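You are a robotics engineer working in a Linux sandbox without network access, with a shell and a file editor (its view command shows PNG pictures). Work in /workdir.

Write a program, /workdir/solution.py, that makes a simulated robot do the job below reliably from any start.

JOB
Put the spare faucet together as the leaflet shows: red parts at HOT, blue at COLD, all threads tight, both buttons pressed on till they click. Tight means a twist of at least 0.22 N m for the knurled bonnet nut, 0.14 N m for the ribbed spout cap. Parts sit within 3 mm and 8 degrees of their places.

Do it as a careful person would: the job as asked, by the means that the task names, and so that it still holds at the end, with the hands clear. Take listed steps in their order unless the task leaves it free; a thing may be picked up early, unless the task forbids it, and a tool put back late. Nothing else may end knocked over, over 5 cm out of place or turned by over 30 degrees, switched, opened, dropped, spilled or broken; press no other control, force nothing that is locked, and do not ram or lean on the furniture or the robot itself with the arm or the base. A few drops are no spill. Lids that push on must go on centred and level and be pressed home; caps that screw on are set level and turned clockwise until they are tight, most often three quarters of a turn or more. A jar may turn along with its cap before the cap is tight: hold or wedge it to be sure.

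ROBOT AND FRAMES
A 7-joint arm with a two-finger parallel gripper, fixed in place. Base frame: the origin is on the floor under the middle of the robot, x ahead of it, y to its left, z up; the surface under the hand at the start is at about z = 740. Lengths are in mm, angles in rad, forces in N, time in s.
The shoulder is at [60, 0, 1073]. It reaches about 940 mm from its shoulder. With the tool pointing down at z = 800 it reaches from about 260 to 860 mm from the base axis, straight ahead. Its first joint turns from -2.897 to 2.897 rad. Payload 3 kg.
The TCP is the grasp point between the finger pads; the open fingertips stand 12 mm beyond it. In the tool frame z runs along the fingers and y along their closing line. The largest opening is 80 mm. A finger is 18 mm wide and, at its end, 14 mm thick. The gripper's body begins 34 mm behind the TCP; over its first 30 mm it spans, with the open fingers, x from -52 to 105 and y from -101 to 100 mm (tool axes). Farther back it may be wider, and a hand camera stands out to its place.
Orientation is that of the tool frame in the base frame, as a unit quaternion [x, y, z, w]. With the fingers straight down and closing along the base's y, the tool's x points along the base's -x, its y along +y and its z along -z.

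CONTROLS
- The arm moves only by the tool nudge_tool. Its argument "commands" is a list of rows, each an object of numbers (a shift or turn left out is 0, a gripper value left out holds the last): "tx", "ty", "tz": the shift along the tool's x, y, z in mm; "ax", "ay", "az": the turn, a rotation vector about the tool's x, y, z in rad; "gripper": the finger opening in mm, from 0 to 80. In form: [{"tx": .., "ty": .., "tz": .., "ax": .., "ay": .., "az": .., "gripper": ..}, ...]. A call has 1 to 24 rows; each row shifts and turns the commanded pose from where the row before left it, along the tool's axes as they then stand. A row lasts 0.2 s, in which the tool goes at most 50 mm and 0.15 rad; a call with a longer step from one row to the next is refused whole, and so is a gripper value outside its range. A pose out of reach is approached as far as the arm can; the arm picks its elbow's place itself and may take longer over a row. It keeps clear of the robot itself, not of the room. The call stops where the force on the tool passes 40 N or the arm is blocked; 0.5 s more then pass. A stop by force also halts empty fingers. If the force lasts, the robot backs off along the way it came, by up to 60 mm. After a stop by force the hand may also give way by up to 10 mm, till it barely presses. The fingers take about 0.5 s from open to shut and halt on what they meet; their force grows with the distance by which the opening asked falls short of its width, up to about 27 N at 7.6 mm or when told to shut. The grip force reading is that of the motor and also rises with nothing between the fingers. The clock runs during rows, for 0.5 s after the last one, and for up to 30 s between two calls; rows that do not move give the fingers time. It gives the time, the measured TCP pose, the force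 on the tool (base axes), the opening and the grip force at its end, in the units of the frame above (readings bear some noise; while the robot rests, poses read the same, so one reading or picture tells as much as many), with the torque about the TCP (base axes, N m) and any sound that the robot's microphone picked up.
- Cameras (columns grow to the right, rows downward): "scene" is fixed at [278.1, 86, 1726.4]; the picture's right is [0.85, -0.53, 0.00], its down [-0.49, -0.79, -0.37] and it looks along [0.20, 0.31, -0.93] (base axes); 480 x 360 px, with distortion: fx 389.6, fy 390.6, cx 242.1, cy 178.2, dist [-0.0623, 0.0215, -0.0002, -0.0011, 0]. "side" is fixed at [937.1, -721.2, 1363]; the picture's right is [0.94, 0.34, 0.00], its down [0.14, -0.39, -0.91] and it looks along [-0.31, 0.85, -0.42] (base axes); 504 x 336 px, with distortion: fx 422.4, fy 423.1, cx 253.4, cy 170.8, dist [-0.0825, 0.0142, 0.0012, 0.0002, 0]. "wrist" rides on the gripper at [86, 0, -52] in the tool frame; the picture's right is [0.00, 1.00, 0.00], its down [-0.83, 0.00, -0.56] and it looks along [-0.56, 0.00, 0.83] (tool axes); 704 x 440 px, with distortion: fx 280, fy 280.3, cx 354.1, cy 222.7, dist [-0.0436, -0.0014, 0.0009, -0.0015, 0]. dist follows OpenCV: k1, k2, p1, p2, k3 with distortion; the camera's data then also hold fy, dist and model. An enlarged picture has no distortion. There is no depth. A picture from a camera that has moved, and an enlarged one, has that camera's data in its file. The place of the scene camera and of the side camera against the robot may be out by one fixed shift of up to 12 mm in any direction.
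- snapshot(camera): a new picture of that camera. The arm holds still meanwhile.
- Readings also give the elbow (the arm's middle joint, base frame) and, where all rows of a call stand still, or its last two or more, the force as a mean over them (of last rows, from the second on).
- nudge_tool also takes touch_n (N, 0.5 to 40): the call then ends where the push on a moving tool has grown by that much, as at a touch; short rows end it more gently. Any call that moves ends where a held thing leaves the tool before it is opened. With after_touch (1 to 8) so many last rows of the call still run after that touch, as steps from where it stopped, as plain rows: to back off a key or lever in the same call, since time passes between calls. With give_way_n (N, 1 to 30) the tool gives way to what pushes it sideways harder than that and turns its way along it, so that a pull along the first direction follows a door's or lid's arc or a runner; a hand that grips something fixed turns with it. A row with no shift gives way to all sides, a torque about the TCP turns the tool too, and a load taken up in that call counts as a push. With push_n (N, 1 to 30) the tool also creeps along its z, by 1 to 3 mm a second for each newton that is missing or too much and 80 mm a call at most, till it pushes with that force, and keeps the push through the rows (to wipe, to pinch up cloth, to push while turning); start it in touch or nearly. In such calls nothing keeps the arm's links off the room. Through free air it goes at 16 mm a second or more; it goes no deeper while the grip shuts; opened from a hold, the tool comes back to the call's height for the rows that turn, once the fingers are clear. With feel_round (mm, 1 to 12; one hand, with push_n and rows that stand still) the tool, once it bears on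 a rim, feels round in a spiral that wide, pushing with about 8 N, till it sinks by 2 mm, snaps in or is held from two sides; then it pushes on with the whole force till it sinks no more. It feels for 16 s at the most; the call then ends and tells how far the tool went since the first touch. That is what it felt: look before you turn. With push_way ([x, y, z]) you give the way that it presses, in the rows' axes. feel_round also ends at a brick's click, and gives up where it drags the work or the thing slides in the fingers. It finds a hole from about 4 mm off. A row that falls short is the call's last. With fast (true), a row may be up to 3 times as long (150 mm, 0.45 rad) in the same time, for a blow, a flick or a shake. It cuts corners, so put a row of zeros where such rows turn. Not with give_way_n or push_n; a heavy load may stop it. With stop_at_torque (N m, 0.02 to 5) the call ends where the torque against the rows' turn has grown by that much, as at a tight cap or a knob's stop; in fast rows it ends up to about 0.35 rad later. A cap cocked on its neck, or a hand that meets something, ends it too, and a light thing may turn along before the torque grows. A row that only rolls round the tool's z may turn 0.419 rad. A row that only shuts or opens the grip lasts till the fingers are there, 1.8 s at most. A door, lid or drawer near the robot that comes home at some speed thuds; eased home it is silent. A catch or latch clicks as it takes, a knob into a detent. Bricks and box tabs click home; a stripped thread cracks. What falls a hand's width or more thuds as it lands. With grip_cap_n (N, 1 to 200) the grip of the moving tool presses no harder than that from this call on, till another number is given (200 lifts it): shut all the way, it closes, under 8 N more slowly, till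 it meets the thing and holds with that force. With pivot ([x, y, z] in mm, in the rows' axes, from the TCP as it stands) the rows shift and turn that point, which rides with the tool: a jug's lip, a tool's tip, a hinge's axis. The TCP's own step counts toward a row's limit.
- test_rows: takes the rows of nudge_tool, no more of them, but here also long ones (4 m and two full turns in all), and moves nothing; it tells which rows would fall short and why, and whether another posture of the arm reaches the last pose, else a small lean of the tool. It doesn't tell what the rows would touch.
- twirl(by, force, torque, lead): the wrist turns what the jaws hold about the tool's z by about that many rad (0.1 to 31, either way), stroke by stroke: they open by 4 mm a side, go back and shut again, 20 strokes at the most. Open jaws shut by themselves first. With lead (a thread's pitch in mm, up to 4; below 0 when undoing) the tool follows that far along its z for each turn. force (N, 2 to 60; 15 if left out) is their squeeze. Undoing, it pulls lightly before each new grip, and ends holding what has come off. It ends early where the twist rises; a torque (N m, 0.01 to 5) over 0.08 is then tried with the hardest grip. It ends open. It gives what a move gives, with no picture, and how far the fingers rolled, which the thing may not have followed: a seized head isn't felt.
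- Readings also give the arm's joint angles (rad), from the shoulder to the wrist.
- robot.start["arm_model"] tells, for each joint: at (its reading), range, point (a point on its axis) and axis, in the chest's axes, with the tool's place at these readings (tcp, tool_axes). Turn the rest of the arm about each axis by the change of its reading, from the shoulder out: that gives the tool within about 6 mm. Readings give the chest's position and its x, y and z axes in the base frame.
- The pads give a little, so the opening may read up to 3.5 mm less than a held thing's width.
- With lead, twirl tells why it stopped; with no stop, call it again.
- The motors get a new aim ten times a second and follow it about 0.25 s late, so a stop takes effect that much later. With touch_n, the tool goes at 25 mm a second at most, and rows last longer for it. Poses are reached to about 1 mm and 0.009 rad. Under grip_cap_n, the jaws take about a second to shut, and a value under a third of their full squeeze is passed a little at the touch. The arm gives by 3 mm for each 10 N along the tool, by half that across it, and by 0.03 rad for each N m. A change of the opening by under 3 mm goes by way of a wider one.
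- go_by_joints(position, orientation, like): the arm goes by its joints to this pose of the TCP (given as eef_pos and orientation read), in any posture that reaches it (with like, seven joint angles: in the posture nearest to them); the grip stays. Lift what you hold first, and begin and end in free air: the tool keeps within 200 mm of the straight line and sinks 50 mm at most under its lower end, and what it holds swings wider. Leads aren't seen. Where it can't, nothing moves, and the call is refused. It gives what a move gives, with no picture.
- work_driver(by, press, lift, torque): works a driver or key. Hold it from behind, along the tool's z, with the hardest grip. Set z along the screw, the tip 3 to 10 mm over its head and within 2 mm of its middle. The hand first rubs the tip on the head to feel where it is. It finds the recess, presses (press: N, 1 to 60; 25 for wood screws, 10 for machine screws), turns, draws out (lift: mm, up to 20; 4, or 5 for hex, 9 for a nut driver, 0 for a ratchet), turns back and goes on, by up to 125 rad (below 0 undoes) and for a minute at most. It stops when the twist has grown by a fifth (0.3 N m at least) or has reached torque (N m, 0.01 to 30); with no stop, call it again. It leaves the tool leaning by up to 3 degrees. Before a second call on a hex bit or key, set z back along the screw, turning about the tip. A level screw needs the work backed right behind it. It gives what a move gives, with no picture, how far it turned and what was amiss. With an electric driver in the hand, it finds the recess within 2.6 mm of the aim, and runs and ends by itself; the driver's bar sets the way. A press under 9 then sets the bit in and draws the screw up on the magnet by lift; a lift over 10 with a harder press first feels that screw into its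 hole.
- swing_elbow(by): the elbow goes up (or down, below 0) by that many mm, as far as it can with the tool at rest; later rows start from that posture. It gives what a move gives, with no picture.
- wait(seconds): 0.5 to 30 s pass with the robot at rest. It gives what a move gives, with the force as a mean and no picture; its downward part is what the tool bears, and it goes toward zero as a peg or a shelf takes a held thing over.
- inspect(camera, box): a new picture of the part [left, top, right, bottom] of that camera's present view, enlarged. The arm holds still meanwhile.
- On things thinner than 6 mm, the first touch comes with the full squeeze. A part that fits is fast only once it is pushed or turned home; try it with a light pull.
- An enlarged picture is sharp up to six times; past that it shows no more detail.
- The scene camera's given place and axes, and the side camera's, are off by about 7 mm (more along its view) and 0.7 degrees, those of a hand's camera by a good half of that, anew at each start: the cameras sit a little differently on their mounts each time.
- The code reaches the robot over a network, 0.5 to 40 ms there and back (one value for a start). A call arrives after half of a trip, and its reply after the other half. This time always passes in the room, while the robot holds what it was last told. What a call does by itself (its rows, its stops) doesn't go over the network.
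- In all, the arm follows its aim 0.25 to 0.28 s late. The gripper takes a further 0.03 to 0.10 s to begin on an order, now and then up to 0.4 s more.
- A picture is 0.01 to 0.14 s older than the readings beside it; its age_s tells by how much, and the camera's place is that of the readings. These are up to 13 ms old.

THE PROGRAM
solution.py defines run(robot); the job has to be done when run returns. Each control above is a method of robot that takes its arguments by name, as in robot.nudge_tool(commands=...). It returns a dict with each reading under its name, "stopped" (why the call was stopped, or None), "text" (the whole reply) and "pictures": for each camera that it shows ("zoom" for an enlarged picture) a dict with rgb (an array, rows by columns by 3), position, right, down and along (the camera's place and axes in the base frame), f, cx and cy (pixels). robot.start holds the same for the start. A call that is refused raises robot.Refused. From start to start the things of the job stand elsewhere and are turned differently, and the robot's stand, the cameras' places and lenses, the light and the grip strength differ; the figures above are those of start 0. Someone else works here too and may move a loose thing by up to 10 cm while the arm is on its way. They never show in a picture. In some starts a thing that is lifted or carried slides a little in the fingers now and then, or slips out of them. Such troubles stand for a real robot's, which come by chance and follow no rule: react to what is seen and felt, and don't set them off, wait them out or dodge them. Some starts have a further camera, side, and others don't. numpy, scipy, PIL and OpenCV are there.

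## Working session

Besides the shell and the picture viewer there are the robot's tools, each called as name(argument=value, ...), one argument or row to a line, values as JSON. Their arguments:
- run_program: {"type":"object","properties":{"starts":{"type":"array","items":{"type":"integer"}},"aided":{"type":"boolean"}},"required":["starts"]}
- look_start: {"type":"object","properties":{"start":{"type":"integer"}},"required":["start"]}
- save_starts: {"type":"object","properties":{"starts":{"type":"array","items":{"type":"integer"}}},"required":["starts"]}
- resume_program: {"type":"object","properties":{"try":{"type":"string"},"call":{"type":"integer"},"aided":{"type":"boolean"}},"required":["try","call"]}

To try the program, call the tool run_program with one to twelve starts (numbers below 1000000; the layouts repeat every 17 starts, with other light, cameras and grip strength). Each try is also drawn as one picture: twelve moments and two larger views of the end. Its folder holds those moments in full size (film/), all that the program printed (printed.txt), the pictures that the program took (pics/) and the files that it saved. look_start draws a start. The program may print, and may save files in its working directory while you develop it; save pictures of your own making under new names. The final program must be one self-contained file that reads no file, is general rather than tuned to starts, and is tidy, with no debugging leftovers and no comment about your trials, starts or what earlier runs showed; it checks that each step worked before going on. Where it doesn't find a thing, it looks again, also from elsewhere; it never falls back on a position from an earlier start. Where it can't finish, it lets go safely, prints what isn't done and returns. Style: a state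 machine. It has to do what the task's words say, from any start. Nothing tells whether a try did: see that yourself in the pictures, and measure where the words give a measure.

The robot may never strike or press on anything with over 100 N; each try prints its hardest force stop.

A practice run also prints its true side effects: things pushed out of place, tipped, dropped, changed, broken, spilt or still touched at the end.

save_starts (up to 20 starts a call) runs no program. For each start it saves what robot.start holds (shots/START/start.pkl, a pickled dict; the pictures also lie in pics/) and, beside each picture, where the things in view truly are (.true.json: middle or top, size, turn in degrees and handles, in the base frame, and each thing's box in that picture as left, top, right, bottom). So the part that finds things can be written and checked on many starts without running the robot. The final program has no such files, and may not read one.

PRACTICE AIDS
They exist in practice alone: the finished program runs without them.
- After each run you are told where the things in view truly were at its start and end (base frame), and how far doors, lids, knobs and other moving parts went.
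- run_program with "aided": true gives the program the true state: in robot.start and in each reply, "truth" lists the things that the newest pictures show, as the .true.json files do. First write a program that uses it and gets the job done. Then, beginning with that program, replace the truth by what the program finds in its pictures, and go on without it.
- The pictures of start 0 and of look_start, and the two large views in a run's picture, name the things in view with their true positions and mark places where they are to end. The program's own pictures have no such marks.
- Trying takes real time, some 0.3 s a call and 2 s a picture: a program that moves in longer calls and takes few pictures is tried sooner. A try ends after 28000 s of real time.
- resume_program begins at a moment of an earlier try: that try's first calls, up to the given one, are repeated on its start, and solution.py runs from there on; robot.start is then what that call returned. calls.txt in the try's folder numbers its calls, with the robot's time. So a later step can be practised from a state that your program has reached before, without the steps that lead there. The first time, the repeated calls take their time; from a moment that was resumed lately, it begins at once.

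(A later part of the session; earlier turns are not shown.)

```bash
cd /workdir && wc -l src/*.py dev/*.py && cat src/10_core.py src/20_shapes.py src/25_parts.py
```

```text
    96 src/10_core.py
   148 src/20_shapes.py
   125 src/25_parts.py
   267 src/30_view.py
   197 src/40_arm.py
   144 src/50_room.py
   332 src/60_find.py
   331 src/65_bench.py
   490 src/70_job.py
    56 dev/base.py
    19 dev/e1.py
    53 dev/e2.py
    28 dev/e2lib.py
    10 dev/e3.py
     6 dev/ed.py
    51 dev/lib.py
    37 dev/m1.py
    23 dev/m2.py
    19 dev/m3.py
    10 dev/m4.py
    58 dev/meas.py
    15 dev/mont.py
    12 dev/rs.py
    20 dev/show.py
     6 dev/t1.py
    15 dev/t10.py
    13 dev/t11.py
    23 dev/t12.py
    13 dev/t13.py
    29 dev/t2.py
     7 dev/t3.py
    18 dev/t4.py
    22 dev/t5.py
     8 dev/t6.py
    11 dev/t7.py
    12 dev/t8.py
    42 dev/t9.py
    13 dev/tab.py
   102 dev/wrap.py
     9 dev/x1.py
  2890 total
from collections import Counter
from dataclasses import dataclass
from enum import Enum, auto
from functools import cached_property, lru_cache
from itertools import product

import numpy as np
import cv2
from scipy.optimize import least_squares
from scipy.spatial.transform import Rotation

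# ------------------------------------------------------------------ geometry
# Lengths are in mm, angles in rad; a pose is a 4 x 4 matrix.

UP = np.array([0.0, 0.0, 1.0])


def unit(v):
    v = np.asarray(v, float)
    return v / (np.linalg.norm(v, axis=-1, keepdims=True) + 1e-12)


def pose(at=(0, 0, 0), turn=(0, 0, 0)):
    """A pose from a place and a rotation vector or matrix."""
    out = np.eye(4)
    turn = np.asarray(turn, float)
    out[:3, :3] = turn if turn.ndim == 2 else cv2.Rodrigues(turn)[0]
    out[:3, 3] = at
    return out


def inverse(frame):
    return pose(-frame[:3, :3].T @ frame[:3, 3], frame[:3, :3].T)


def carry(frame, points):
    return np.asarray(points, float) @ frame[:3, :3].T + frame[:3, 3]


def turn_of(frame):
    return Rotation.from_matrix(frame[:3, :3]).as_rotvec()


def spin(angle):
    return pose(turn=(0, 0, angle))


def raised(frame, height):
    return pose(UP * height) @ frame


def turned(frame, about, turn):
    """A pose after a turn (a rotation vector) about a point."""
    return pose(about, turn) @ pose(-np.asarray(about)) @ frame


def heading(v):
    return float(np.arctan2(v[1], v[0]))


def level(angle):
    return np.array([np.cos(angle), np.sin(angle), 0.0])


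def wrap(angle, period=2 * np.pi):
    return (angle + period / 2) % period - period / 2


def angle_between(a, b):
    return float(np.arctan2(np.linalg.norm(np.cross(a, b)), np.dot(a, b)))


def swing(a, b):
    """The shortest rotation that takes direction a to direction b."""
    return pose(turn=unit(np.cross(a, b)) * angle_between(a, b))


def spaced(low, high, gap):
    """Values from low to high, at most gap apart."""
    return np.linspace(low, high, max(2, int(np.ceil((high - low) / gap)) + 1))


def lattice(xs, ys, zs):
    """Every point with one value from each list, indexed as the lists are."""
    return np.stack(np.meshgrid(xs, ys, zs, indexing="ij"), -1).astype(float)


def ring_of(radius, gap):
    """Unit vectors round the z axis, about gap apart at this radius."""
    angles = np.linspace(0, 2 * np.pi, max(6, 2 * int(np.pi * radius / gap)), endpoint=False)
    return np.stack([np.cos(angles), np.sin(angles), 0 * angles], 1)


def joined(groups):
    """Stacks a list of equally long tuples of arrays, column by column."""
    return [np.concatenate(column) for column in zip(*groups)]


# -------------------------------------------------------------------- shapes

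GREEN, WHITE, BLACK, RED, BLUE, BRASS, WOOD, OTHER, UNSEEN = range(9)
NO_POINTS = np.zeros((0, 3))


class Drum:
    """A cylinder or tube round its z axis; rims are the (radius, z) of the circles that show."""

    def __init__(self, radius, low, high, tint=OTHER, rims=(), bore=0.0, sides=True, frame=None):
        self.radius, self.low, self.high, self.tint = radius, low, high, tint
        self.rims, self.bore, self.sides = rims, bore, sides
        self.grain = 5.0
        self.frame = pose() if frame is None else frame

    def distance(self, points):
        out = np.hypot(points[..., 0], points[..., 1])
        across = np.maximum(out - self.radius, self.bore - out) if self.bore else out - self.radius
        along = np.maximum(self.low - points[..., 2], points[..., 2] - self.high)
        return (np.hypot(np.maximum(across, 0), np.maximum(along, 0))
                + np.minimum(np.maximum(across, along), 0))

    def edges(self, eye, gap):
        """Points and tangents of the rims, and of the outline as seen from eye."""
        lines = [(NO_POINTS, NO_POINTS)]
        for radius, z in self.rims:
            spokes = ring_of(radius, gap)
            lines.append((spokes * radius + UP * z, spokes[:, [1, 0, 2]] * [-1, 1, 0]))
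        away = np.hypot(eye[0], eye[1])
        if self.sides and away > 1.5 * self.radius:
            slant = away / np.linalg.norm(eye)
            heights = spaced(self.low + 1, self.high - 1, gap / max(slant, 0.1))[:, None] * UP
            for side in (-1, 1):
                spoke = level(heading(eye) + side * np.arccos(self.radius / away))
                lines.append((heights + spoke * self.radius, 0 * heights + UP))
        return joined(lines)

    def skin(self, gap, inset=0.0):
        """Points and normals all over the outside."""
        spokes = ring_of(self.radius, gap)
        bands = [(spokes * self.radius + UP * z, spokes)
                 for z in spaced(self.low + inset, self.high - inset, gap)]
        for radius in spaced(self.bore + inset, self.radius - inset, gap):
            spokes = ring_of(radius, gap)
            bands.append((spokes * radius + UP * self.low, 0 * spokes - UP))
            bands.append((spokes * radius + UP * self.high, 0 * spokes + UP))
        return joined(bands)


class Block:
    """A box between the given bounds."""

    def __init__(self, xs, ys, zs, tint=OTHER, lines=False, frame=None):
        self.bounds = np.sort(np.array([xs, ys, zs], float))
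        self.tint, self.lines = tint, lines
        self.grain = np.ptp(self.bounds, axis=1).max() / 10
        self.frame = pose() if frame is None else frame

    def distance(self, points):
        out = np.maximum(self.bounds[:, 0] - points, points - self.bounds[:, 1])
        return np.linalg.norm(np.maximum(out, 0), axis=-1) + np.minimum(out.max(-1), 0)

    def edges(self, eye, gap):
        lines = [(NO_POINTS, NO_POINTS)]
        for axis in range(3) if self.lines else ():
            points = lattice(*[spaced(low + 1, high - 1, gap) if k == axis else (low, high)
                               for k, (low, high) in enumerate(self.bounds)]).reshape(-1, 3)
            lines.append((points, 0 * points + np.eye(3)[axis]))
        return joined(lines)

    def skin(self, gap, inset=0.0):
        faces = []
        for axis in range(3):
            for sign, end in zip((-1, 1), self.bounds[axis]):
                points = lattice(*[[end] if k == axis else spaced(low + inset, high - inset, gap)
                                   for k, (low, high) in enumerate(self.bounds)]).reshape(-1, 3)
                faces.append((points, 0 * points + sign * np.eye(3)[axis]))
        return joined(faces)


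class Shape:
    """A rigid thing made of drums and blocks; loops are further edges that show, as closed polygons."""

    def __init__(self, *pieces, loops=()):
        self.pieces, self.loops = pieces, loops
        self.into = [inverse(piece.frame) for piece in pieces]
        self.hulls = [carry(piece.frame, piece.skin(piece.grain)[0]) for piece in pieces]
        self.hull = np.concatenate(self.hulls)
        self.middle = (self.hull.min(0) + self.hull.max(0)) / 2
        self.size = np.linalg.norm(self.hull - self.middle, axis=1).max()

    def gather(self, sample):
        return joined([(carry(piece.frame, points), ways @ piece.frame[:3, :3].T)
                       for piece in self.pieces for points, ways in [sample(piece)]])

    def distance(self, points):
        return np.min([piece.distance(carry(into, points))
                       for piece, into in zip(self.pieces, self.into)], axis=0)

    def edges(self, eye, gap):
        def sample(piece):
            return piece.edges(carry(inverse(piece.frame), eye), gap)
        sides = [(loop, np.roll(loop, -1, 0) - loop) for loop in self.loops]
        return joined([self.gather(sample), *((start + side / 2, unit(side)) for start, side in sides)])

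    def hides(self, points, eye):
        """Which of the points cannot be seen from eye because this shape is in the way."""
        ways = unit(eye - points)
        nearest = np.maximum(((self.middle - points) * ways).sum(1), 0)
        near = np.linalg.norm(points + ways * nearest[:, None] - self.middle, axis=1) < self.size
        hidden = np.zeros(len(points), bool)
        if near.any():
            steps = np.r_[0.7, 1.5, 2.5, np.arange(4, 2 * self.size + 4, max(2.0, self.size / 15))]
            steps = np.minimum(steps + np.maximum(nearest[near, None] - self.size, 0),
                               np.linalg.norm(eye - points[near, None], axis=2))
            path = points[near, None] + ways[near, None] * steps[..., None]
            hidden[near] = self.distance(path).min(1) < -0.55
        return hidden

    @cached_property
    def skin(self):
        return self.gather(lambda piece: piece.skin(4.0))[0]

    @cached_property
    def spots(self):
        """Surface points with their normals and tints."""
        gap = float(np.clip(self.size / 6, 2.0, 4.0))
        return joined([(carry(piece.frame, points), normals @ piece.frame[:3, :3].T,
                        np.full(len(points), piece.tint))
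                       for piece in self.pieces for points, normals in [piece.skin(gap, 1.4)]])


def square(side, z):
    steps = np.linspace(-side / 2, side / 2, 8, endpoint=False)
    return np.concatenate([carry(spin(k * np.pi / 2), lattice([side / 2], steps, [z])[0, :, 0]) for k in range(4)])


def lobes(count, inner, outer, z):
    angles = np.linspace(0, 2 * np.pi, 12 * count, endpoint=False)
    radii = inner + (outer - inner) * np.sin(count * angles / 2) ** 2
    return np.stack([radii * np.cos(angles), radii * np.sin(angles), z + 0 * angles], 1)


def pipe(start, end, radius, tint, sides=True):
    way = np.subtract(end, start)
    return Drum(radius, 0, np.linalg.norm(way), tint, sides=sides, frame=pose(start) @ swing(UP, way))


# ------------------------------------------------------------------- the kit
# A part's origin is the middle of its underside. The faucet's origin is on the table
# under the middle post, with x away from the labels and y along the row of posts.

VALVE_SPAN = 101.6
VALVE_TOP = 65.3
DOT_AHEAD, DOT_HEIGHT = 36.0, 29.8
LEVELS = (0.0, 9.0, 29.3, 44.0)

SEAT = Shape(Drum(8.7, 0, 10, BLACK, [(8.5, 0.3), (8.5, 9.7), (4.0, 10)], bore=4.0))
NUT = Shape(Drum(17.7, 0, 14, BRASS, [(17.7, 0.3), (17.4, 13.6), (7.0, 14)], bore=7.0))
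BELL = Shape(Drum(22.5, 3, 29, WHITE, bore=7.3),
             Drum(21.2, 29, 31.3, WHITE, [(21.2, 31.3), (7.3, 33)], bore=7.3, sides=False),
             Drum(24.0, 0, 3, OTHER, [(23.9, 0.3)], bore=20.5, sides=False))
KNOB = Shape(Drum(19.5, 15, 21.5, WHITE, [(19.3, 21.3), (9.8, 21.3)], bore=9.5),
             Drum(21.5, 0, 15, WHITE, bore=4.6, sides=False),
             loops=[square(8.7, 15.0), square(8.7, 1.0), lobes(8, 20.8, 22.8, 8.0)])
STEM = Shape(Block((-4, 4), (-4, 4), (23.5, 38.7), WHITE, lines=True), Drum(3.0, 38.7, 46.5, WHITE, sides=False))
DIVERTER = Shape(Drum(6.0, 0, 8.5, BRASS, [(5.7, 0.3), (5.8, 8.2)]),
                 Drum(4.0, 8.5, 15.5, BRASS),
                 Drum(6.0, 15.5, 30, BRASS, [(5.8, 15.8), (5.7, 29.7)]))
RING = Shape(Drum(17.0, 0, 9, WHITE, [(16.8, 0.3), (16.8, 8.6), (12.6, 8.6), (12.5, 0.3)], bore=12.4))
CAP = Shape(Drum(16.9, 0, 19.5, WHITE, [(16.7, 0.3)]),
            Drum(15.9, 19.5, 21.5, WHITE, [(15.9, 21.3)], sides=False))

ELBOW = [np.array([137.8 + 14 * np.sin(a), 0, 42.5 + 14 * np.cos(a)]) for a in np.linspace(-0.34, np.pi / 2, 5)]
TUBE_START, TUBE_END = np.array([16.0, 0, 14.5]), ELBOW[0]
TUBE_WAY = unit(TUBE_END - TUBE_START)
SPOUT = Shape(Drum(17.0, 0, 30, WHITE, [(16.85, 0.0), (16.85, 29.7), (12.2, 29.7)], bore=12.2),
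              pipe(TUBE_START, TUBE_END, 8.6, WHITE),
              *(pipe(start, end, 8.6, WHITE) for start, end in zip(ELBOW, ELBOW[1:])),
              Drum(10.7, 30.8, 44.5, WHITE, [(10.4, 31.1), (10.4, 44.2)], frame=pose((151.8, 0, 0))))


def cartridge_shape(tint):
    return Shape(Drum(8.7, 0, 11, tint, [(8.4, 0.4)]),
                 Drum(12.5, 11, 14, tint, [(12.3, 11.2), (12.3, 13.8)], sides=False),
                 Drum(6.5, 14, 23.5, tint, [(6.3, 23.3)]),
                 Drum(4.6, 23.5, 39, WHITE, sides=False),
                 Drum(3.0, 39, 46.5, WHITE, [(2.7, 46.0)]))


def button_shape(tint):
    return Shape(Drum(9.0, 0, 13.5, tint, [(8.7, 0.4), (8.7, 13.2)]))


def valve_pieces(side):
    post = Drum(13.5, 44, VALVE_TOP, BRASS, [(13.4, VALVE_TOP - 0.1), (9.2, VALVE_TOP - 0.7)],
                bore=9.1, frame=pose((0, side * VALVE_SPAN, 0)))
    dot = Drum(6.5, DOT_HEIGHT - 0.3, DOT_HEIGHT, OTHER, [(6.55, DOT_HEIGHT)], sides=False,
               frame=pose((-DOT_AHEAD, side * VALVE_SPAN, 0)))
    deck_end = Drum(27.0, 29, 44, WHITE, sides=False, frame=pose((0, side * 104.0, 0)))
    return post, dot, deck_end


BODY = Shape(Block((-45.2, 40), (-135, 135), (0, 29.3), WOOD),
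             Block((-27, 27), (-118, 118), (29, 44), WHITE),
             Drum(12.0, 44, 82.5, BRASS),
             Drum(10.0, 82.5, 91.5, BRASS, [(9.85, 91.2), (6.35, 90.6)], bore=6.4),
             *valve_pieces(-1), *valve_pieces(1))

SPOUT_REST = Shape(Block((-20, 20), (-92, 98), (0, 9), WOOD, lines=True),
                   Drum(11.2, 9, 24.3, WOOD, [(10.7, 24.0)], frame=pose((0, 75.6, 0))),
                   Block((-11.9, 11.9), (-85.8, -66.4), (9, 40.3), WOOD, lines=True))


@dataclass(eq=False)
class Hold:
    """A round stretch of a part that the pads can take, and how far beyond the TCP it then lies."""
    at: tuple
    depth: float
    width: float
    axis: tuple = (0, 0, 1)
    cost: float = 0.0


@dataclass(eq=False)
class Kind:
    """A sort of part. Heights of its underside over the table: where it first meets the faucet,
    where it has surely entered, where it lands when let go, and where it is home.
    It is put on by the first of its holds, and in so many ways (turns about its axis)."""
    name: str
    shape: Shape
    tint: int
    holds: list
    meets: float
    entered: float
    lands: float
    home: float
    ways: int = 24
    either_way_up: bool = False
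    up: tuple = (0, 0, 1)

    @cached_property
    def tilts(self):
        """The angles from upright at which a round part can lie still."""
        angles = np.radians(np.arange(-2, 183, 2))
        heights = np.array([((self.shape.middle - self.shape.hull) @ level(a)[[1, 2, 0]]).max() for a in angles])
        still = angles[1:-1][(heights[1:-1] < heights[:-2]) & (heights[1:-1] < heights[2:])]
        return still[still < 2] if self.either_way_up else still


def waist(height, depth, width):
    return [Hold((0, 0, height), depth, width)]


RUBBER_SEAT = Kind("rubber seat", SEAT, BLACK, waist(7.5, 9, 17.4), 65.3, 64, 44, 44, either_way_up=True)
BONNET_NUT = Kind("bonnet nut", NUT, BRASS, waist(8.5, 6.5, 35.6), 101, 65, 63, 59)
CHROME_BELL = Kind("chrome bell", BELL, WHITE, waist(23, 7, 45), 101, 48, 44.3, 44.3)
ACRYLIC_KNOB = Kind("acrylic knob", KNOB, WHITE, waist(9, 6, 44), 101, 81, 78.2, 78.2, ways=4)
BRASS_DIVERTER = Kind("diverter", DIVERTER, BRASS, waist(25, 7, 12), 91.5, 77, 68, 68)
NYLON_RING = Kind("nylon ring", RING, WHITE, waist(5.7, 8.3, 34), 98, 56, 44, 44, either_way_up=True)
SPOUT_CAP = Kind("spout cap", CAP, WHITE, waist(12.5, 5.5, 34), 98, 90, 88.2, 84.5)
TUBE_HOLDS = [Hold(TUBE_START + along * TUBE_WAY, 3.2, 18, TUBE_WAY, abs(along - 46) / 10)
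              for along in (30, 46, 62, 78, 94, 110)]
SWING_SPOUT = Kind("spout", SPOUT, WHITE, [Hold((0, 0, 20), 4, 34), Hold((151.8, 0, 34), 6, 22, cost=4), *TUBE_HOLDS],
                   98, 56, 50.5, 50.5, ways=1, up=(-0.21, 0, 0.978))
COLOURS = {RED: "red", BLUE: "blue"}
CARTRIDGES = {tint: Kind(f"{name} cartridge", cartridge_shape(tint), tint, waist(20, 8, 13) + waist(25, 3, 13),
                         65.3, 57, 54.2, 54.2, ways=4)
              for tint, name in COLOURS.items()}
BUTTONS = {tint: Kind(f"{name} button", button_shape(tint), tint, waist(10, 8, 18), 101, 98, 95.8, 94)
           for tint, name in COLOURS.items()}
```

```bash
cd /workdir && cat src/30_view.py src/40_arm.py
```

```text
# ------------------------------------------------------------------ pictures

TABLE_GREEN, TABLE_YELLOW = 0.115, 0.02


def remap(image, pixels, how=cv2.INTER_LINEAR, outside=0):
    pixels = np.asarray(pixels, np.float32)
    grid = pixels.reshape(-1, pixels.shape[-2], 2)
    if not grid.size:
        return np.zeros(pixels.shape[:-1] + image.shape[2:], image.dtype)
    out = cv2.remap(image, grid, None, how, borderValue=outside)
    return out.reshape(pixels.shape[:-1] + image.shape[2:])


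def hues(rgb):
    """Greenness, yellowness and brightness of each pixel; shade hardly changes the first two."""
    smooth = cv2.GaussianBlur(rgb.astype(np.float32), (0, 0), 0.9)
    red, green, blue = np.log(smooth + 4).transpose(2, 0, 1)
    return green - (red + blue) / 2, red - blue, smooth.max(2)


class Camera:
    """What is known of a camera beyond its own data: its mounting error and its colour cast."""

    def __init__(self):
        self.error = pose()
        self.cast = np.array([0.01, 0.05])

    def balance(self, rgb):
        green, yellow, bright = hues(rgb)
        table = (green > 0.08) & (abs(yellow) < 0.35) & (bright > 50)
        if table.mean() > 0.05:
            self.cast = np.array([np.median(green[table]) - TABLE_GREEN,
                                  np.median(yellow[table]) - TABLE_YELLOW])


class View:
    """One picture, free of distortion, with its camera; screens are things known to block it."""

    def __init__(self, picture, camera):
        self.camera, self.tool, self.screens = camera, None, []
        self.rgb, self.focal = picture["rgb"], picture["f"]
        self.centre = np.array([picture["cx"], picture["cy"]])
        if np.any(picture.get("dist", 0)):
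            ideal = np.array([[self.focal, 0, self.centre[0]], [0, self.focal, self.centre[1]], [0, 0, 1]])
            real = ideal.copy()
            real[1, 1] = picture["fy"]
            self.rgb = cv2.undistort(self.rgb, real, np.array(picture["dist"], float), None, ideal)
        axes = np.array([picture["right"], picture["down"], picture["along"]]).T
        self.told = pose(picture["position"], Rotation.from_matrix(axes).as_matrix())
        self.extent = np.array(self.rgb.shape[1::-1])
        self.ridge_maps = {}

    @property
    def frame(self):
        return self.told @ self.camera.error

    @property
    def eye(self):
        return self.frame[:3, 3]

    def project(self, points):
        local = carry(inverse(self.frame), points)
        return self.centre + self.focal * local[..., :2] / np.maximum(local[..., 2:], 1e-3)

    def rays(self, pixels):
        flat = (np.asarray(pixels, float) - self.centre) / self.focal
        return unit(np.concatenate([flat, np.ones_like(flat[..., :1])], -1) @ self.frame[:3, :3].T)

    def on_level(self, pixels, z):
        rays = self.rays(pixels)
        return self.eye + rays * (z - self.eye[2]) / np.minimum(rays[..., 2:], -1e-3)

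    def scale(self, point):
        """Pixels per mm at this point."""
        return self.focal / max(carry(inverse(self.frame), point)[2], 1.0)

    def shows(self, pixels, border=2.0):
        return np.all((pixels >= border) & (pixels <= self.extent - 1 - border), axis=-1)

    @cached_property
    def lab(self):
        return cv2.GaussianBlur(cv2.cvtColor(self.rgb.astype(np.float32) / 255, cv2.COLOR_RGB2Lab), (0, 0), 0.7)

    @cached_property
    def tints(self):
        green, yellow, bright = hues(self.rgb)
        green, yellow = green - self.camera.cast[0], yellow - self.camera.cast[1]
        redder = yellow / 2 - green
        tints = np.full(green.shape, OTHER, np.uint8)
        grey = (abs(yellow) < 0.3) & (green > -0.08)
        table = grey & (green > 0.058 + 0.3 * np.maximum(yellow - 0.1, 0))
        usual = np.median(bright[table]) if table.mean() > 0.05 else 140.0
        tints[grey & (bright > 0.45 * usual)] = WHITE
        tints[table] = GREEN
        tints[(yellow > 0.4) & (redder > 0.08) & (redder < 0.55)] = WOOD
        tints[(yellow > 0.75) & (redder < 0.55) & (green > 0.14 + 0.06 * yellow)] = BRASS
        tints[(bright < (0.56 - 2 * np.clip(green, 0, 0.17)) * usual) & (abs(yellow) < 0.4)] = BLACK
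        tints[(redder > 0.55) & (green < -0.22) & (yellow > 0.45)] = RED
        tints[(yellow < -0.5) & (redder < -0.12)] = BLUE
        for shape, frame in self.screens:
            tints[self.cover(shape, frame, 3)] = UNSEEN
        return tints

    def cover(self, shape, frame, margin):
        """The pixels that a shape covers, and those within margin (mm) of them."""
        mask = np.zeros(self.rgb.shape[:2], np.uint8)
        stroke = int(np.clip(2 * margin * self.scale(carry(frame, shape.middle)), 1, 40))
        for hull in shape.hulls:
            pixels = self.project(carry(frame, hull))
            pixels = pixels[self.shows(pixels, -5000)]
            if len(pixels):
                corners = cv2.convexHull(pixels.astype(np.int32))
                cv2.fillConvexPoly(mask, corners, 1)
                cv2.polylines(mask, [corners], True, 1, stroke)
        return mask > 0

    def tints_at(self, points):
        return remap(self.tints, self.project(points), cv2.INTER_NEAREST, UNSEEN)

    def in_sight(self, points, things):
        """Which points are in the picture and behind none of the (shape, pose) pairs."""
        seen = self.shows(self.project(points))
        for shape, frame in [*things, *self.screens]:
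            back = inverse(frame)
            seen[seen] = ~shape.hides(carry(back, points[seen]), carry(back, self.eye))
        return seen

    def outline(self, shape, frame, others=(), gap=1.5):
        """The visible edge points of a shape, their pixels and the normals in the picture."""
        points, tangents = shape.edges(carry(inverse(frame), self.eye), gap)
        points, tangents = carry(frame, points), tangents @ frame[:3, :3].T
        seen = self.in_sight(points, [(shape, frame), *others])
        points, tangents = points[seen], tangents[seen]
        pixels = self.project(points)
        normals = unit(self.project(points + 0.1 * tangents) - pixels)[:, ::-1] * [1, -1]
        return points, pixels, normals

    def nearest_edges(self, pixels, normals, reach):
        """For each pixel the offset along its normal to a sharp edge, and how clear that is (0 to 1)."""
        steps = np.arange(-np.ceil(reach) - 4, np.ceil(reach) + 4.1, 0.5)
        lines = pixels[:, None] + steps[:, None] * normals[:, None]
        along = normals[:, None, ::-1] * [1, -1]
        profile = sum(remap(self.lab, np.clip(lines + k * along, 0, self.extent - 1)) for k in (-1.5, 0, 1.5)) / 3
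        slope = np.linalg.norm(profile[:, 2:] - profile[:, :-2], axis=2)
        here, before, after = slope[:, 6:-6], slope[:, 5:-7], slope[:, 7:-5]
        rise = np.maximum(here - np.minimum(slope[:, :-12], slope[:, 12:]) - 0.3, 0)
        clear = rise / (rise + 0.7) * (here >= before) * (here > after)
        steps = steps[7:-7]
        best = np.arange(len(pixels)), (clear * np.exp(-(steps / reach) ** 2)).argmax(1)
        bend = np.minimum(before[best] - 2 * here[best] + after[best], -1e-6)
        return steps[best[1]] + np.clip(0.25 * (before[best] - after[best]) / bend, -0.5, 0.5), clear[best]

    def ridges(self, shrink):
        """Edge maps for eight directions, of the picture made smaller by a whole factor."""
        if shrink not in self.ridge_maps:
            lab = cv2.blur(self.lab, (2 * (shrink // 2) + 1,) * 2)[::shrink, ::shrink]
            down, across = np.gradient(lab, axis=(0, 1))
            xx, xy, yy = ((a * b).sum(2) for a, b in ((across, across), (across, down), (down, down)))
            slopes = [np.sqrt(np.maximum(c * c * xx + 2 * c * s * xy + s * s * yy, 0))
                      for c, s, _ in (level(k * np.pi / 8).tolist() for k in range(8))]
            maps = []
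            for k in range(8):
                excess = np.maximum(slopes[k] - 1.5 * slopes[k - 4] - 0.3, 0)
                edge = excess / (excess + 1.5)
                maps.append(cv2.GaussianBlur(edge, (0, 0), 0.6) - 0.6 * cv2.GaussianBlur(edge, (0, 0), 2.5))
            self.ridge_maps[shrink] = np.array(maps)
        return self.ridge_maps[shrink]


# ------------------------------------------------------------------- fitting

ON_TABLE = (5, 5, 0, 0, 0, 0)
LYING = (5, 5, 0.3, 0.01, 0.01, 0.3)
ANYHOW = (5, 5, 5, 0.2, 0.2, 0.2)
JUST_TAKEN = (0.15, 0.3, 0.1, 0.003, 0.006, 0.01)
SLID = (0.3, 0.1, 1.0, 0.003, 0.05, 0.01)
SURE = 0.42


def matches(view, shape, frame, reach, others=()):
    """Edge points of a shape, the way that each should move, how far (mm), and how sure that is."""
    points, pixels, normals = view.outline(shape, frame, others)
    scale = view.scale(carry(frame, shape.middle))
    if not len(points):
        return points, points, np.zeros(0), np.zeros(0)
    reach = max(reach * scale, 1.3)
    offsets, clear = view.nearest_edges(pixels, normals, reach)
    rates = np.stack([((view.project(points + 0.1 * axis) - pixels) * normals).sum(1) / 0.1
                      for axis in np.eye(3)], 1)
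    sure = clear / (1 + (2 * offsets / reach) ** 2) ** 2
    return points, unit(rates), offsets / np.linalg.norm(rates, axis=1), sure


def fit(views, shape, frame, slack, reach=2.0, others=(), axes=None, prior=None):
    """Moves a shape onto its edges. slack: how far it may shift along and turn about the
    axes of the pose axes (by default the world's, at its middle) from the pose prior."""
    prior = frame if prior is None else prior
    axes = pose(carry(prior, shape.middle)) if axes is None else axes
    slack, back = np.asarray(slack, float), inverse(axes)
    first = back @ frame @ inverse(prior) @ axes
    change = np.r_[first[:3, 3], turn_of(first)] * (slack > 0)
    for shrink in (1, 0.8, 0.6, 0.45, 0.3, 0.2, 0):
        frame = axes @ pose(change[:3], change[3:]) @ back @ prior
        normal, pull = np.eye(6), -change / np.maximum(slack, 1e-9)
        for view in views:
            points, ways, misses, sure = matches(view, shape, frame, max(reach * shrink, 0.5), others)
            points, ways = carry(back, points) - change[:3], ways @ axes[:3, :3]
            rates = np.hstack([ways, np.cross(points, ways)]) * slack
            error = 0.2 + 0.5 / view.scale(carry(frame, shape.middle))
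            normal += rates.T @ (rates * sure[:, None]) / error ** 2
            pull += rates.T @ (misses * sure) / error ** 2
        change = change + slack * np.linalg.solve(normal, pull)
    return axes @ pose(change[:3], change[3:]) @ back @ prior


def edge_share(view, shape, frame, others=()):
    """The share of a shape's edges that the picture bears out; None if it hardly shows them."""
    points, pixels, normals = view.outline(shape, frame, others)
    if len(points) < 15:
        return None
    allowed = 0.6 + 0.3 * view.scale(carry(frame, shape.middle))
    offsets, clear = view.nearest_edges(pixels, normals, 1.3 * allowed)
    return float(np.mean(np.minimum(1.3 * clear, 1) / (1 + (offsets / allowed) ** 4)))


def tint_share(view, shape, frame, others=()):
    """The share of a shape's upper side that has the right tint; chrome may mirror a dark wall."""
    points, normals, tints = shape.spots
    wanted = (normals @ frame[2, :3] > np.where(tints == WHITE, 0.8, 0.5)) & (tints != OTHER)
    points, tints = carry(frame, points[wanted]), tints[wanted]
    seen = view.in_sight(points, [(shape, frame), *others])
    if seen.sum() < 5:
        return 0.0
    shown, tints = view.tints_at(points[seen]), tints[seen]
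    return float(np.mean((shown == tints) + 0.6 * (tints == WHITE) * np.isin(shown, (WOOD, BLACK))))


def likeness(views, shape, frame, others=()):
    """How well the pictures bear out a shape at this pose, from 0 to 1."""
    edges = [share for view in views for share in [edge_share(view, shape, frame, others)] if share is not None]
    if not edges:
        return 0.0
    return float(np.mean(edges) * min(1.0, 0.15 + max(tint_share(view, shape, frame, others) for view in views)))


def sweep(view, shape, frame, shifts, others=()):
    """A quick edge score of the shape for each of many small shifts."""
    middle = carry(frame, shape.middle)
    shrink = max(1, round(view.scale(middle) / 1.5))
    points, pixels, normals = view.outline(shape, frame, others, gap=max(2.0, shape.size / 25))
    if len(pixels) < 10:
        return np.zeros(len(shifts))
    maps = view.ridges(shrink)
    kinds = np.round(np.arctan2(normals[:, 1], normals[:, 0]) * 8 / np.pi).astype(int) % 8
    moved = view.project(points + shifts[:, None])
    cells = np.round(np.clip(moved / shrink, 0, np.array(maps.shape[:0:-1]) - 1)).astype(int)
    return (maps[kinds, cells[..., 1], cells[..., 0]] * view.shows(moved)).mean(1)


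def patch(radius, gap=1.0, ways=((1, 0, 0), (0, 1, 0))):
    """Shifts that fill a disc spanned by two directions."""
    steps = spaced(-radius, radius, gap)
    flat = np.stack(np.meshgrid(steps, steps), -1).reshape(-1, 2)
    return flat[np.linalg.norm(flat, axis=1) <= radius + 0.01] @ np.asarray(ways, float)


# ------------------------------------------------------------------- the arm

SHOULDER = np.array([60.0, 0.0, 1073.0])
FINGERS_DOWN = pose(turn=(0, np.pi, 0))
CAMERA_TILT = 0.597
CAMERA_MOUNT = pose((86.3, 0, -51.5), (0, -CAMERA_TILT, 0)) @ spin(np.pi / 2)
TWIST_RANGE = (-1.9, 3.5)
STRETCH_RANGE = (243.0, 714.0)
PAD_MIDDLE, FINGERTIP = 3.2, 11.7


def tool_pose(at, yaw, pitch=0.0):
    """Fingers down, with the camera looking toward yaw; pitch leans the fingertips that way."""
    return pose(at) @ spin(yaw) @ pose(turn=(0, -pitch, 0)) @ FINGERS_DOWN


def bearing(point):
    return heading(np.asarray(point) - SHOULDER)


def attitude(tool):
    """A tool pose's lean (a rotation vector) and its yaw, unwound as the wrist would have it."""
    lean = swing(-UP, tool[:3, 2])
    yaw = heading(-(lean[:3, :3].T @ tool[:3, 0]))
    middle = bearing(tool[:3, 3]) + np.mean(TWIST_RANGE)
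    return turn_of(lean), middle + wrap(yaw - middle)


def twist_of(tool):
    return attitude(tool)[1] - bearing(tool[:3, 3])


def glide(start, goal, step, turn):
    """Poses from start (left out) to goal, at most step mm and turn rad apart."""
    (lean0, yaw0), (lean1, yaw1) = attitude(start), attitude(goal)
    shift = goal[:3, 3] - start[:3, 3]
    count = max(np.linalg.norm(shift) / step, 1.1 * np.hypot(np.linalg.norm(lean1 - lean0), yaw1 - yaw0) / turn, 1)
    return [pose(start[:3, 3] + k * shift, lean0 + k * (lean1 - lean0))
            @ spin(yaw0 + k * (yaw1 - yaw0)) @ FINGERS_DOWN
            for k in np.linspace(0, 1, int(np.ceil(count)) + 1)[1:]]


def wrist_of(tool):
    """Roughly the frame of the wrist's hinge: x away from the shoulder, y along the hinge."""
    up = -tool[:3, 2]
    top = tool[:3, 3] + 207 * up
    hinge = unit(np.cross(up, top - SHOULDER))
    out = np.cross(hinge, up)
    return pose(top - 88 * out, np.array([out, hinge, up]).T)


def in_reach(tool, slack=0):
    """Whether the arm can take a pose; slack (1 or -1) widens or narrows the limits a little."""
    stretch = np.linalg.norm(wrist_of(tool)[:3, 3] - SHOULDER)
    return (STRETCH_RANGE[0] - 8 * slack < stretch < STRETCH_RANGE[1] + min(4 * slack, 15 * slack)
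            and TWIST_RANGE[0] - 0.15 * slack < twist_of(tool) < TWIST_RANGE[1] + 0.15 * slack)


def vantage(target, distance, yaw, slant, dip=-0.15):
    """The tool pose from which the camera sees a target at this slant from the vertical."""
    tool = tool_pose((0, 0, 0), yaw, slant - dip - CAMERA_TILT)
    eye = target + distance * (np.cos(slant) * UP - np.sin(slant) * level(yaw))
    return pose(eye - carry(tool, CAMERA_MOUNT[:3, 3])) @ tool


def backed(tool, distance):
    return tool @ pose((0, 0, -distance))


@lru_cache(maxsize=None)
def finger_shapes(gap):
    inner = gap / 2
    return [Shape(Block((-8.8, 8.8), (side * inner, side * (inner + 13.5)), (-5.8, 7.5)),
                  Block((-5.0, 5.0), (side * inner, side * (inner + 13.5)), (7.5, FINGERTIP)),
                  Block((-9.5, 9.5), (side * (inner + 9), side * (inner + 20)), (-15, -5.8)),
                  Block((-10.5, 10.5), (side * (inner + 14), side * (inner + 26)), (-37, -15)))
            for side in (-1, 1)]


@lru_cache(maxsize=None)
def hand_points():
    """Points on the hand without its fingers: palm, the box behind it, camera and wrist."""
    pieces = [(Block((-21, 21), (-101, 101), (-62, -35.5)), 8),
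              (Block((-30, 30), (-104, 102), (-110, -62)), 20),
              (Block((-52, -28), (-17, 17), (-88, -39)), 9),
              (Block((-14, 14), (-14, 14), (-25, 4), frame=CAMERA_MOUNT), 8),
              (pipe((90, 0, -65), (30, 0, -95), 8, OTHER), 12),
              (Block((-39, 39), (-90, 95), (-160, -110)), 30),
              (Drum(52, -300, -160), 25)]
    return np.concatenate([carry(piece.frame, piece.skin(gap)[0]) for piece, gap in pieces])


FOREARM_POINTS = carry(swing(UP, (0, 1, 0)), Drum(52, -80, 128).skin(30)[0])


class Arm:
    """The robot's controls in terms of poses, and its hand camera."""

    def __init__(self, robot):
        self.robot, self.reply = robot, robot.start
        self.camera, self.lens = Camera(), robot.start["pictures"]["wrist"]
        self.aim = self.tool
        self.sounds = []

    @property
    def tool(self):
        return pose(self.reply["eef_pos"], Rotation.from_quat(self.reply["orientation"]).as_matrix())

    @property
    def gap(self):
        return self.reply["finger_gap"]

    @property
    def contortion(self):
        """How far the upper arm has rolled away from the posture with the elbow on top."""
        return abs(self.reply["joint angles"][2])

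    def call(self, control, **arguments):
        """Runs a control that gives readings; returns why it was stopped, if it was."""
        self.reply = getattr(self.robot, control)(**arguments)
        if self.reply.get("heard"):
            self.sounds.append(str(self.reply["heard"]))
        return self.reply["stopped"]

    def nudge(self, rows, **options):
        """Runs any number of rows, and keeps track of the commanded pose."""
        for first in range(0, len(rows), 24):
            batch = rows[first:first + 24]
            stopped = self.call("nudge_tool", commands=batch, **options)
            for row in batch:
                self.aim = self.aim @ pose([row.get(k, 0) for k in ("tx", "ty", "tz")],
                                           [row.get(k, 0) for k in ("ax", "ay", "az")])
            if stopped or "push_n" in options:
                self.aim = self.tool
            if stopped:
                return stopped
        return None

    def rows_to(self, goals, step, turn):
        rows, last = [], self.aim
        for goal in goals:
            for frame in glide(last, goal, step, turn):
                change = inverse(last) @ frame
                values = [*change[:3, 3], *turn_of(change)]
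                rows.append(dict(zip(("tx", "ty", "tz", "ax", "ay", "az"), map(float, values))))
                last = frame
        return rows

    def move(self, *goals, step=45.0, gap=None, settle=0, **options):
        """Goes straight from goal to goal; returns why the move was stopped, if it was."""
        rows = self.rows_to(goals, step, 0.14)
        if gap is not None:
            rows[0]["gripper"] = float(min(gap, 80))
        return self.nudge(rows + [{}] * settle, **options)

    def trim(self, goal, within=0.45, tries=4, **options):
        """Corrects the last of a move by the readings; returns why it was stopped, if it was."""
        for _ in range(tries):
            miss = inverse(self.tool) @ goal
            if np.linalg.norm(miss[:3, 3] * [1, 1, 0.5]) < within and np.linalg.norm(turn_of(miss)) < 0.012:
                break
            drift = inverse(self.aim) @ self.tool
            share = 1.0 if np.linalg.norm(drift[:3, 3]) > 1.5 else 0.7
            self.aim = self.aim @ pose(share * drift[:3, 3], 0.7 * turn_of(drift))
            stopped = self.move(goal, step=5.0, **options)
            if stopped:
                return stopped
        return None

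    def grip(self, gap):
        return self.nudge([{"gripper": float(min(gap, 80))}])

    def view_of(self, picture):
        """The picture's axes are read more finely than the tool's, the tool's place more truly."""
        view = View(picture, self.camera)
        tool = pose(self.tool[:3, 3], (view.told @ inverse(CAMERA_MOUNT))[:3, :3])
        view.tool, view.told = tool, tool @ CAMERA_MOUNT
        view.screens = [(finger, tool) for finger in finger_shapes(round(self.gap))]
        return view

    def snapshot(self):
        return self.view_of(self.robot.snapshot(camera="wrist")["pictures"]["wrist"])

    def look(self, point, radius):
        """An enlarged picture of what lies within radius of a point."""
        local = carry(inverse(self.tool @ CAMERA_MOUNT @ self.camera.error), point)
        extent = np.array(self.lens["rgb"].shape[1::-1])
        flat = local[:2] / max(local[2], 20.0)
        spot = (self.lens["f"] * flat * (1 + self.lens["dist"][0] * min(flat @ flat, 2.0))
                + [self.lens["cx"], self.lens["cy"]])
        half = self.lens["f"] * radius * np.sqrt(1 + flat[1] ** 2) / max(local[2], 20.0)
        half = np.clip(half / extent[1], 1 / 11, 1 / 2) * extent
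        spot = np.clip(spot, half, extent - half)
        box = [int(round(v)) for v in (*(spot - half), *(spot + half))]
        return self.view_of(self.robot.inspect(camera="wrist", box=box)["pictures"]["zoom"])
```

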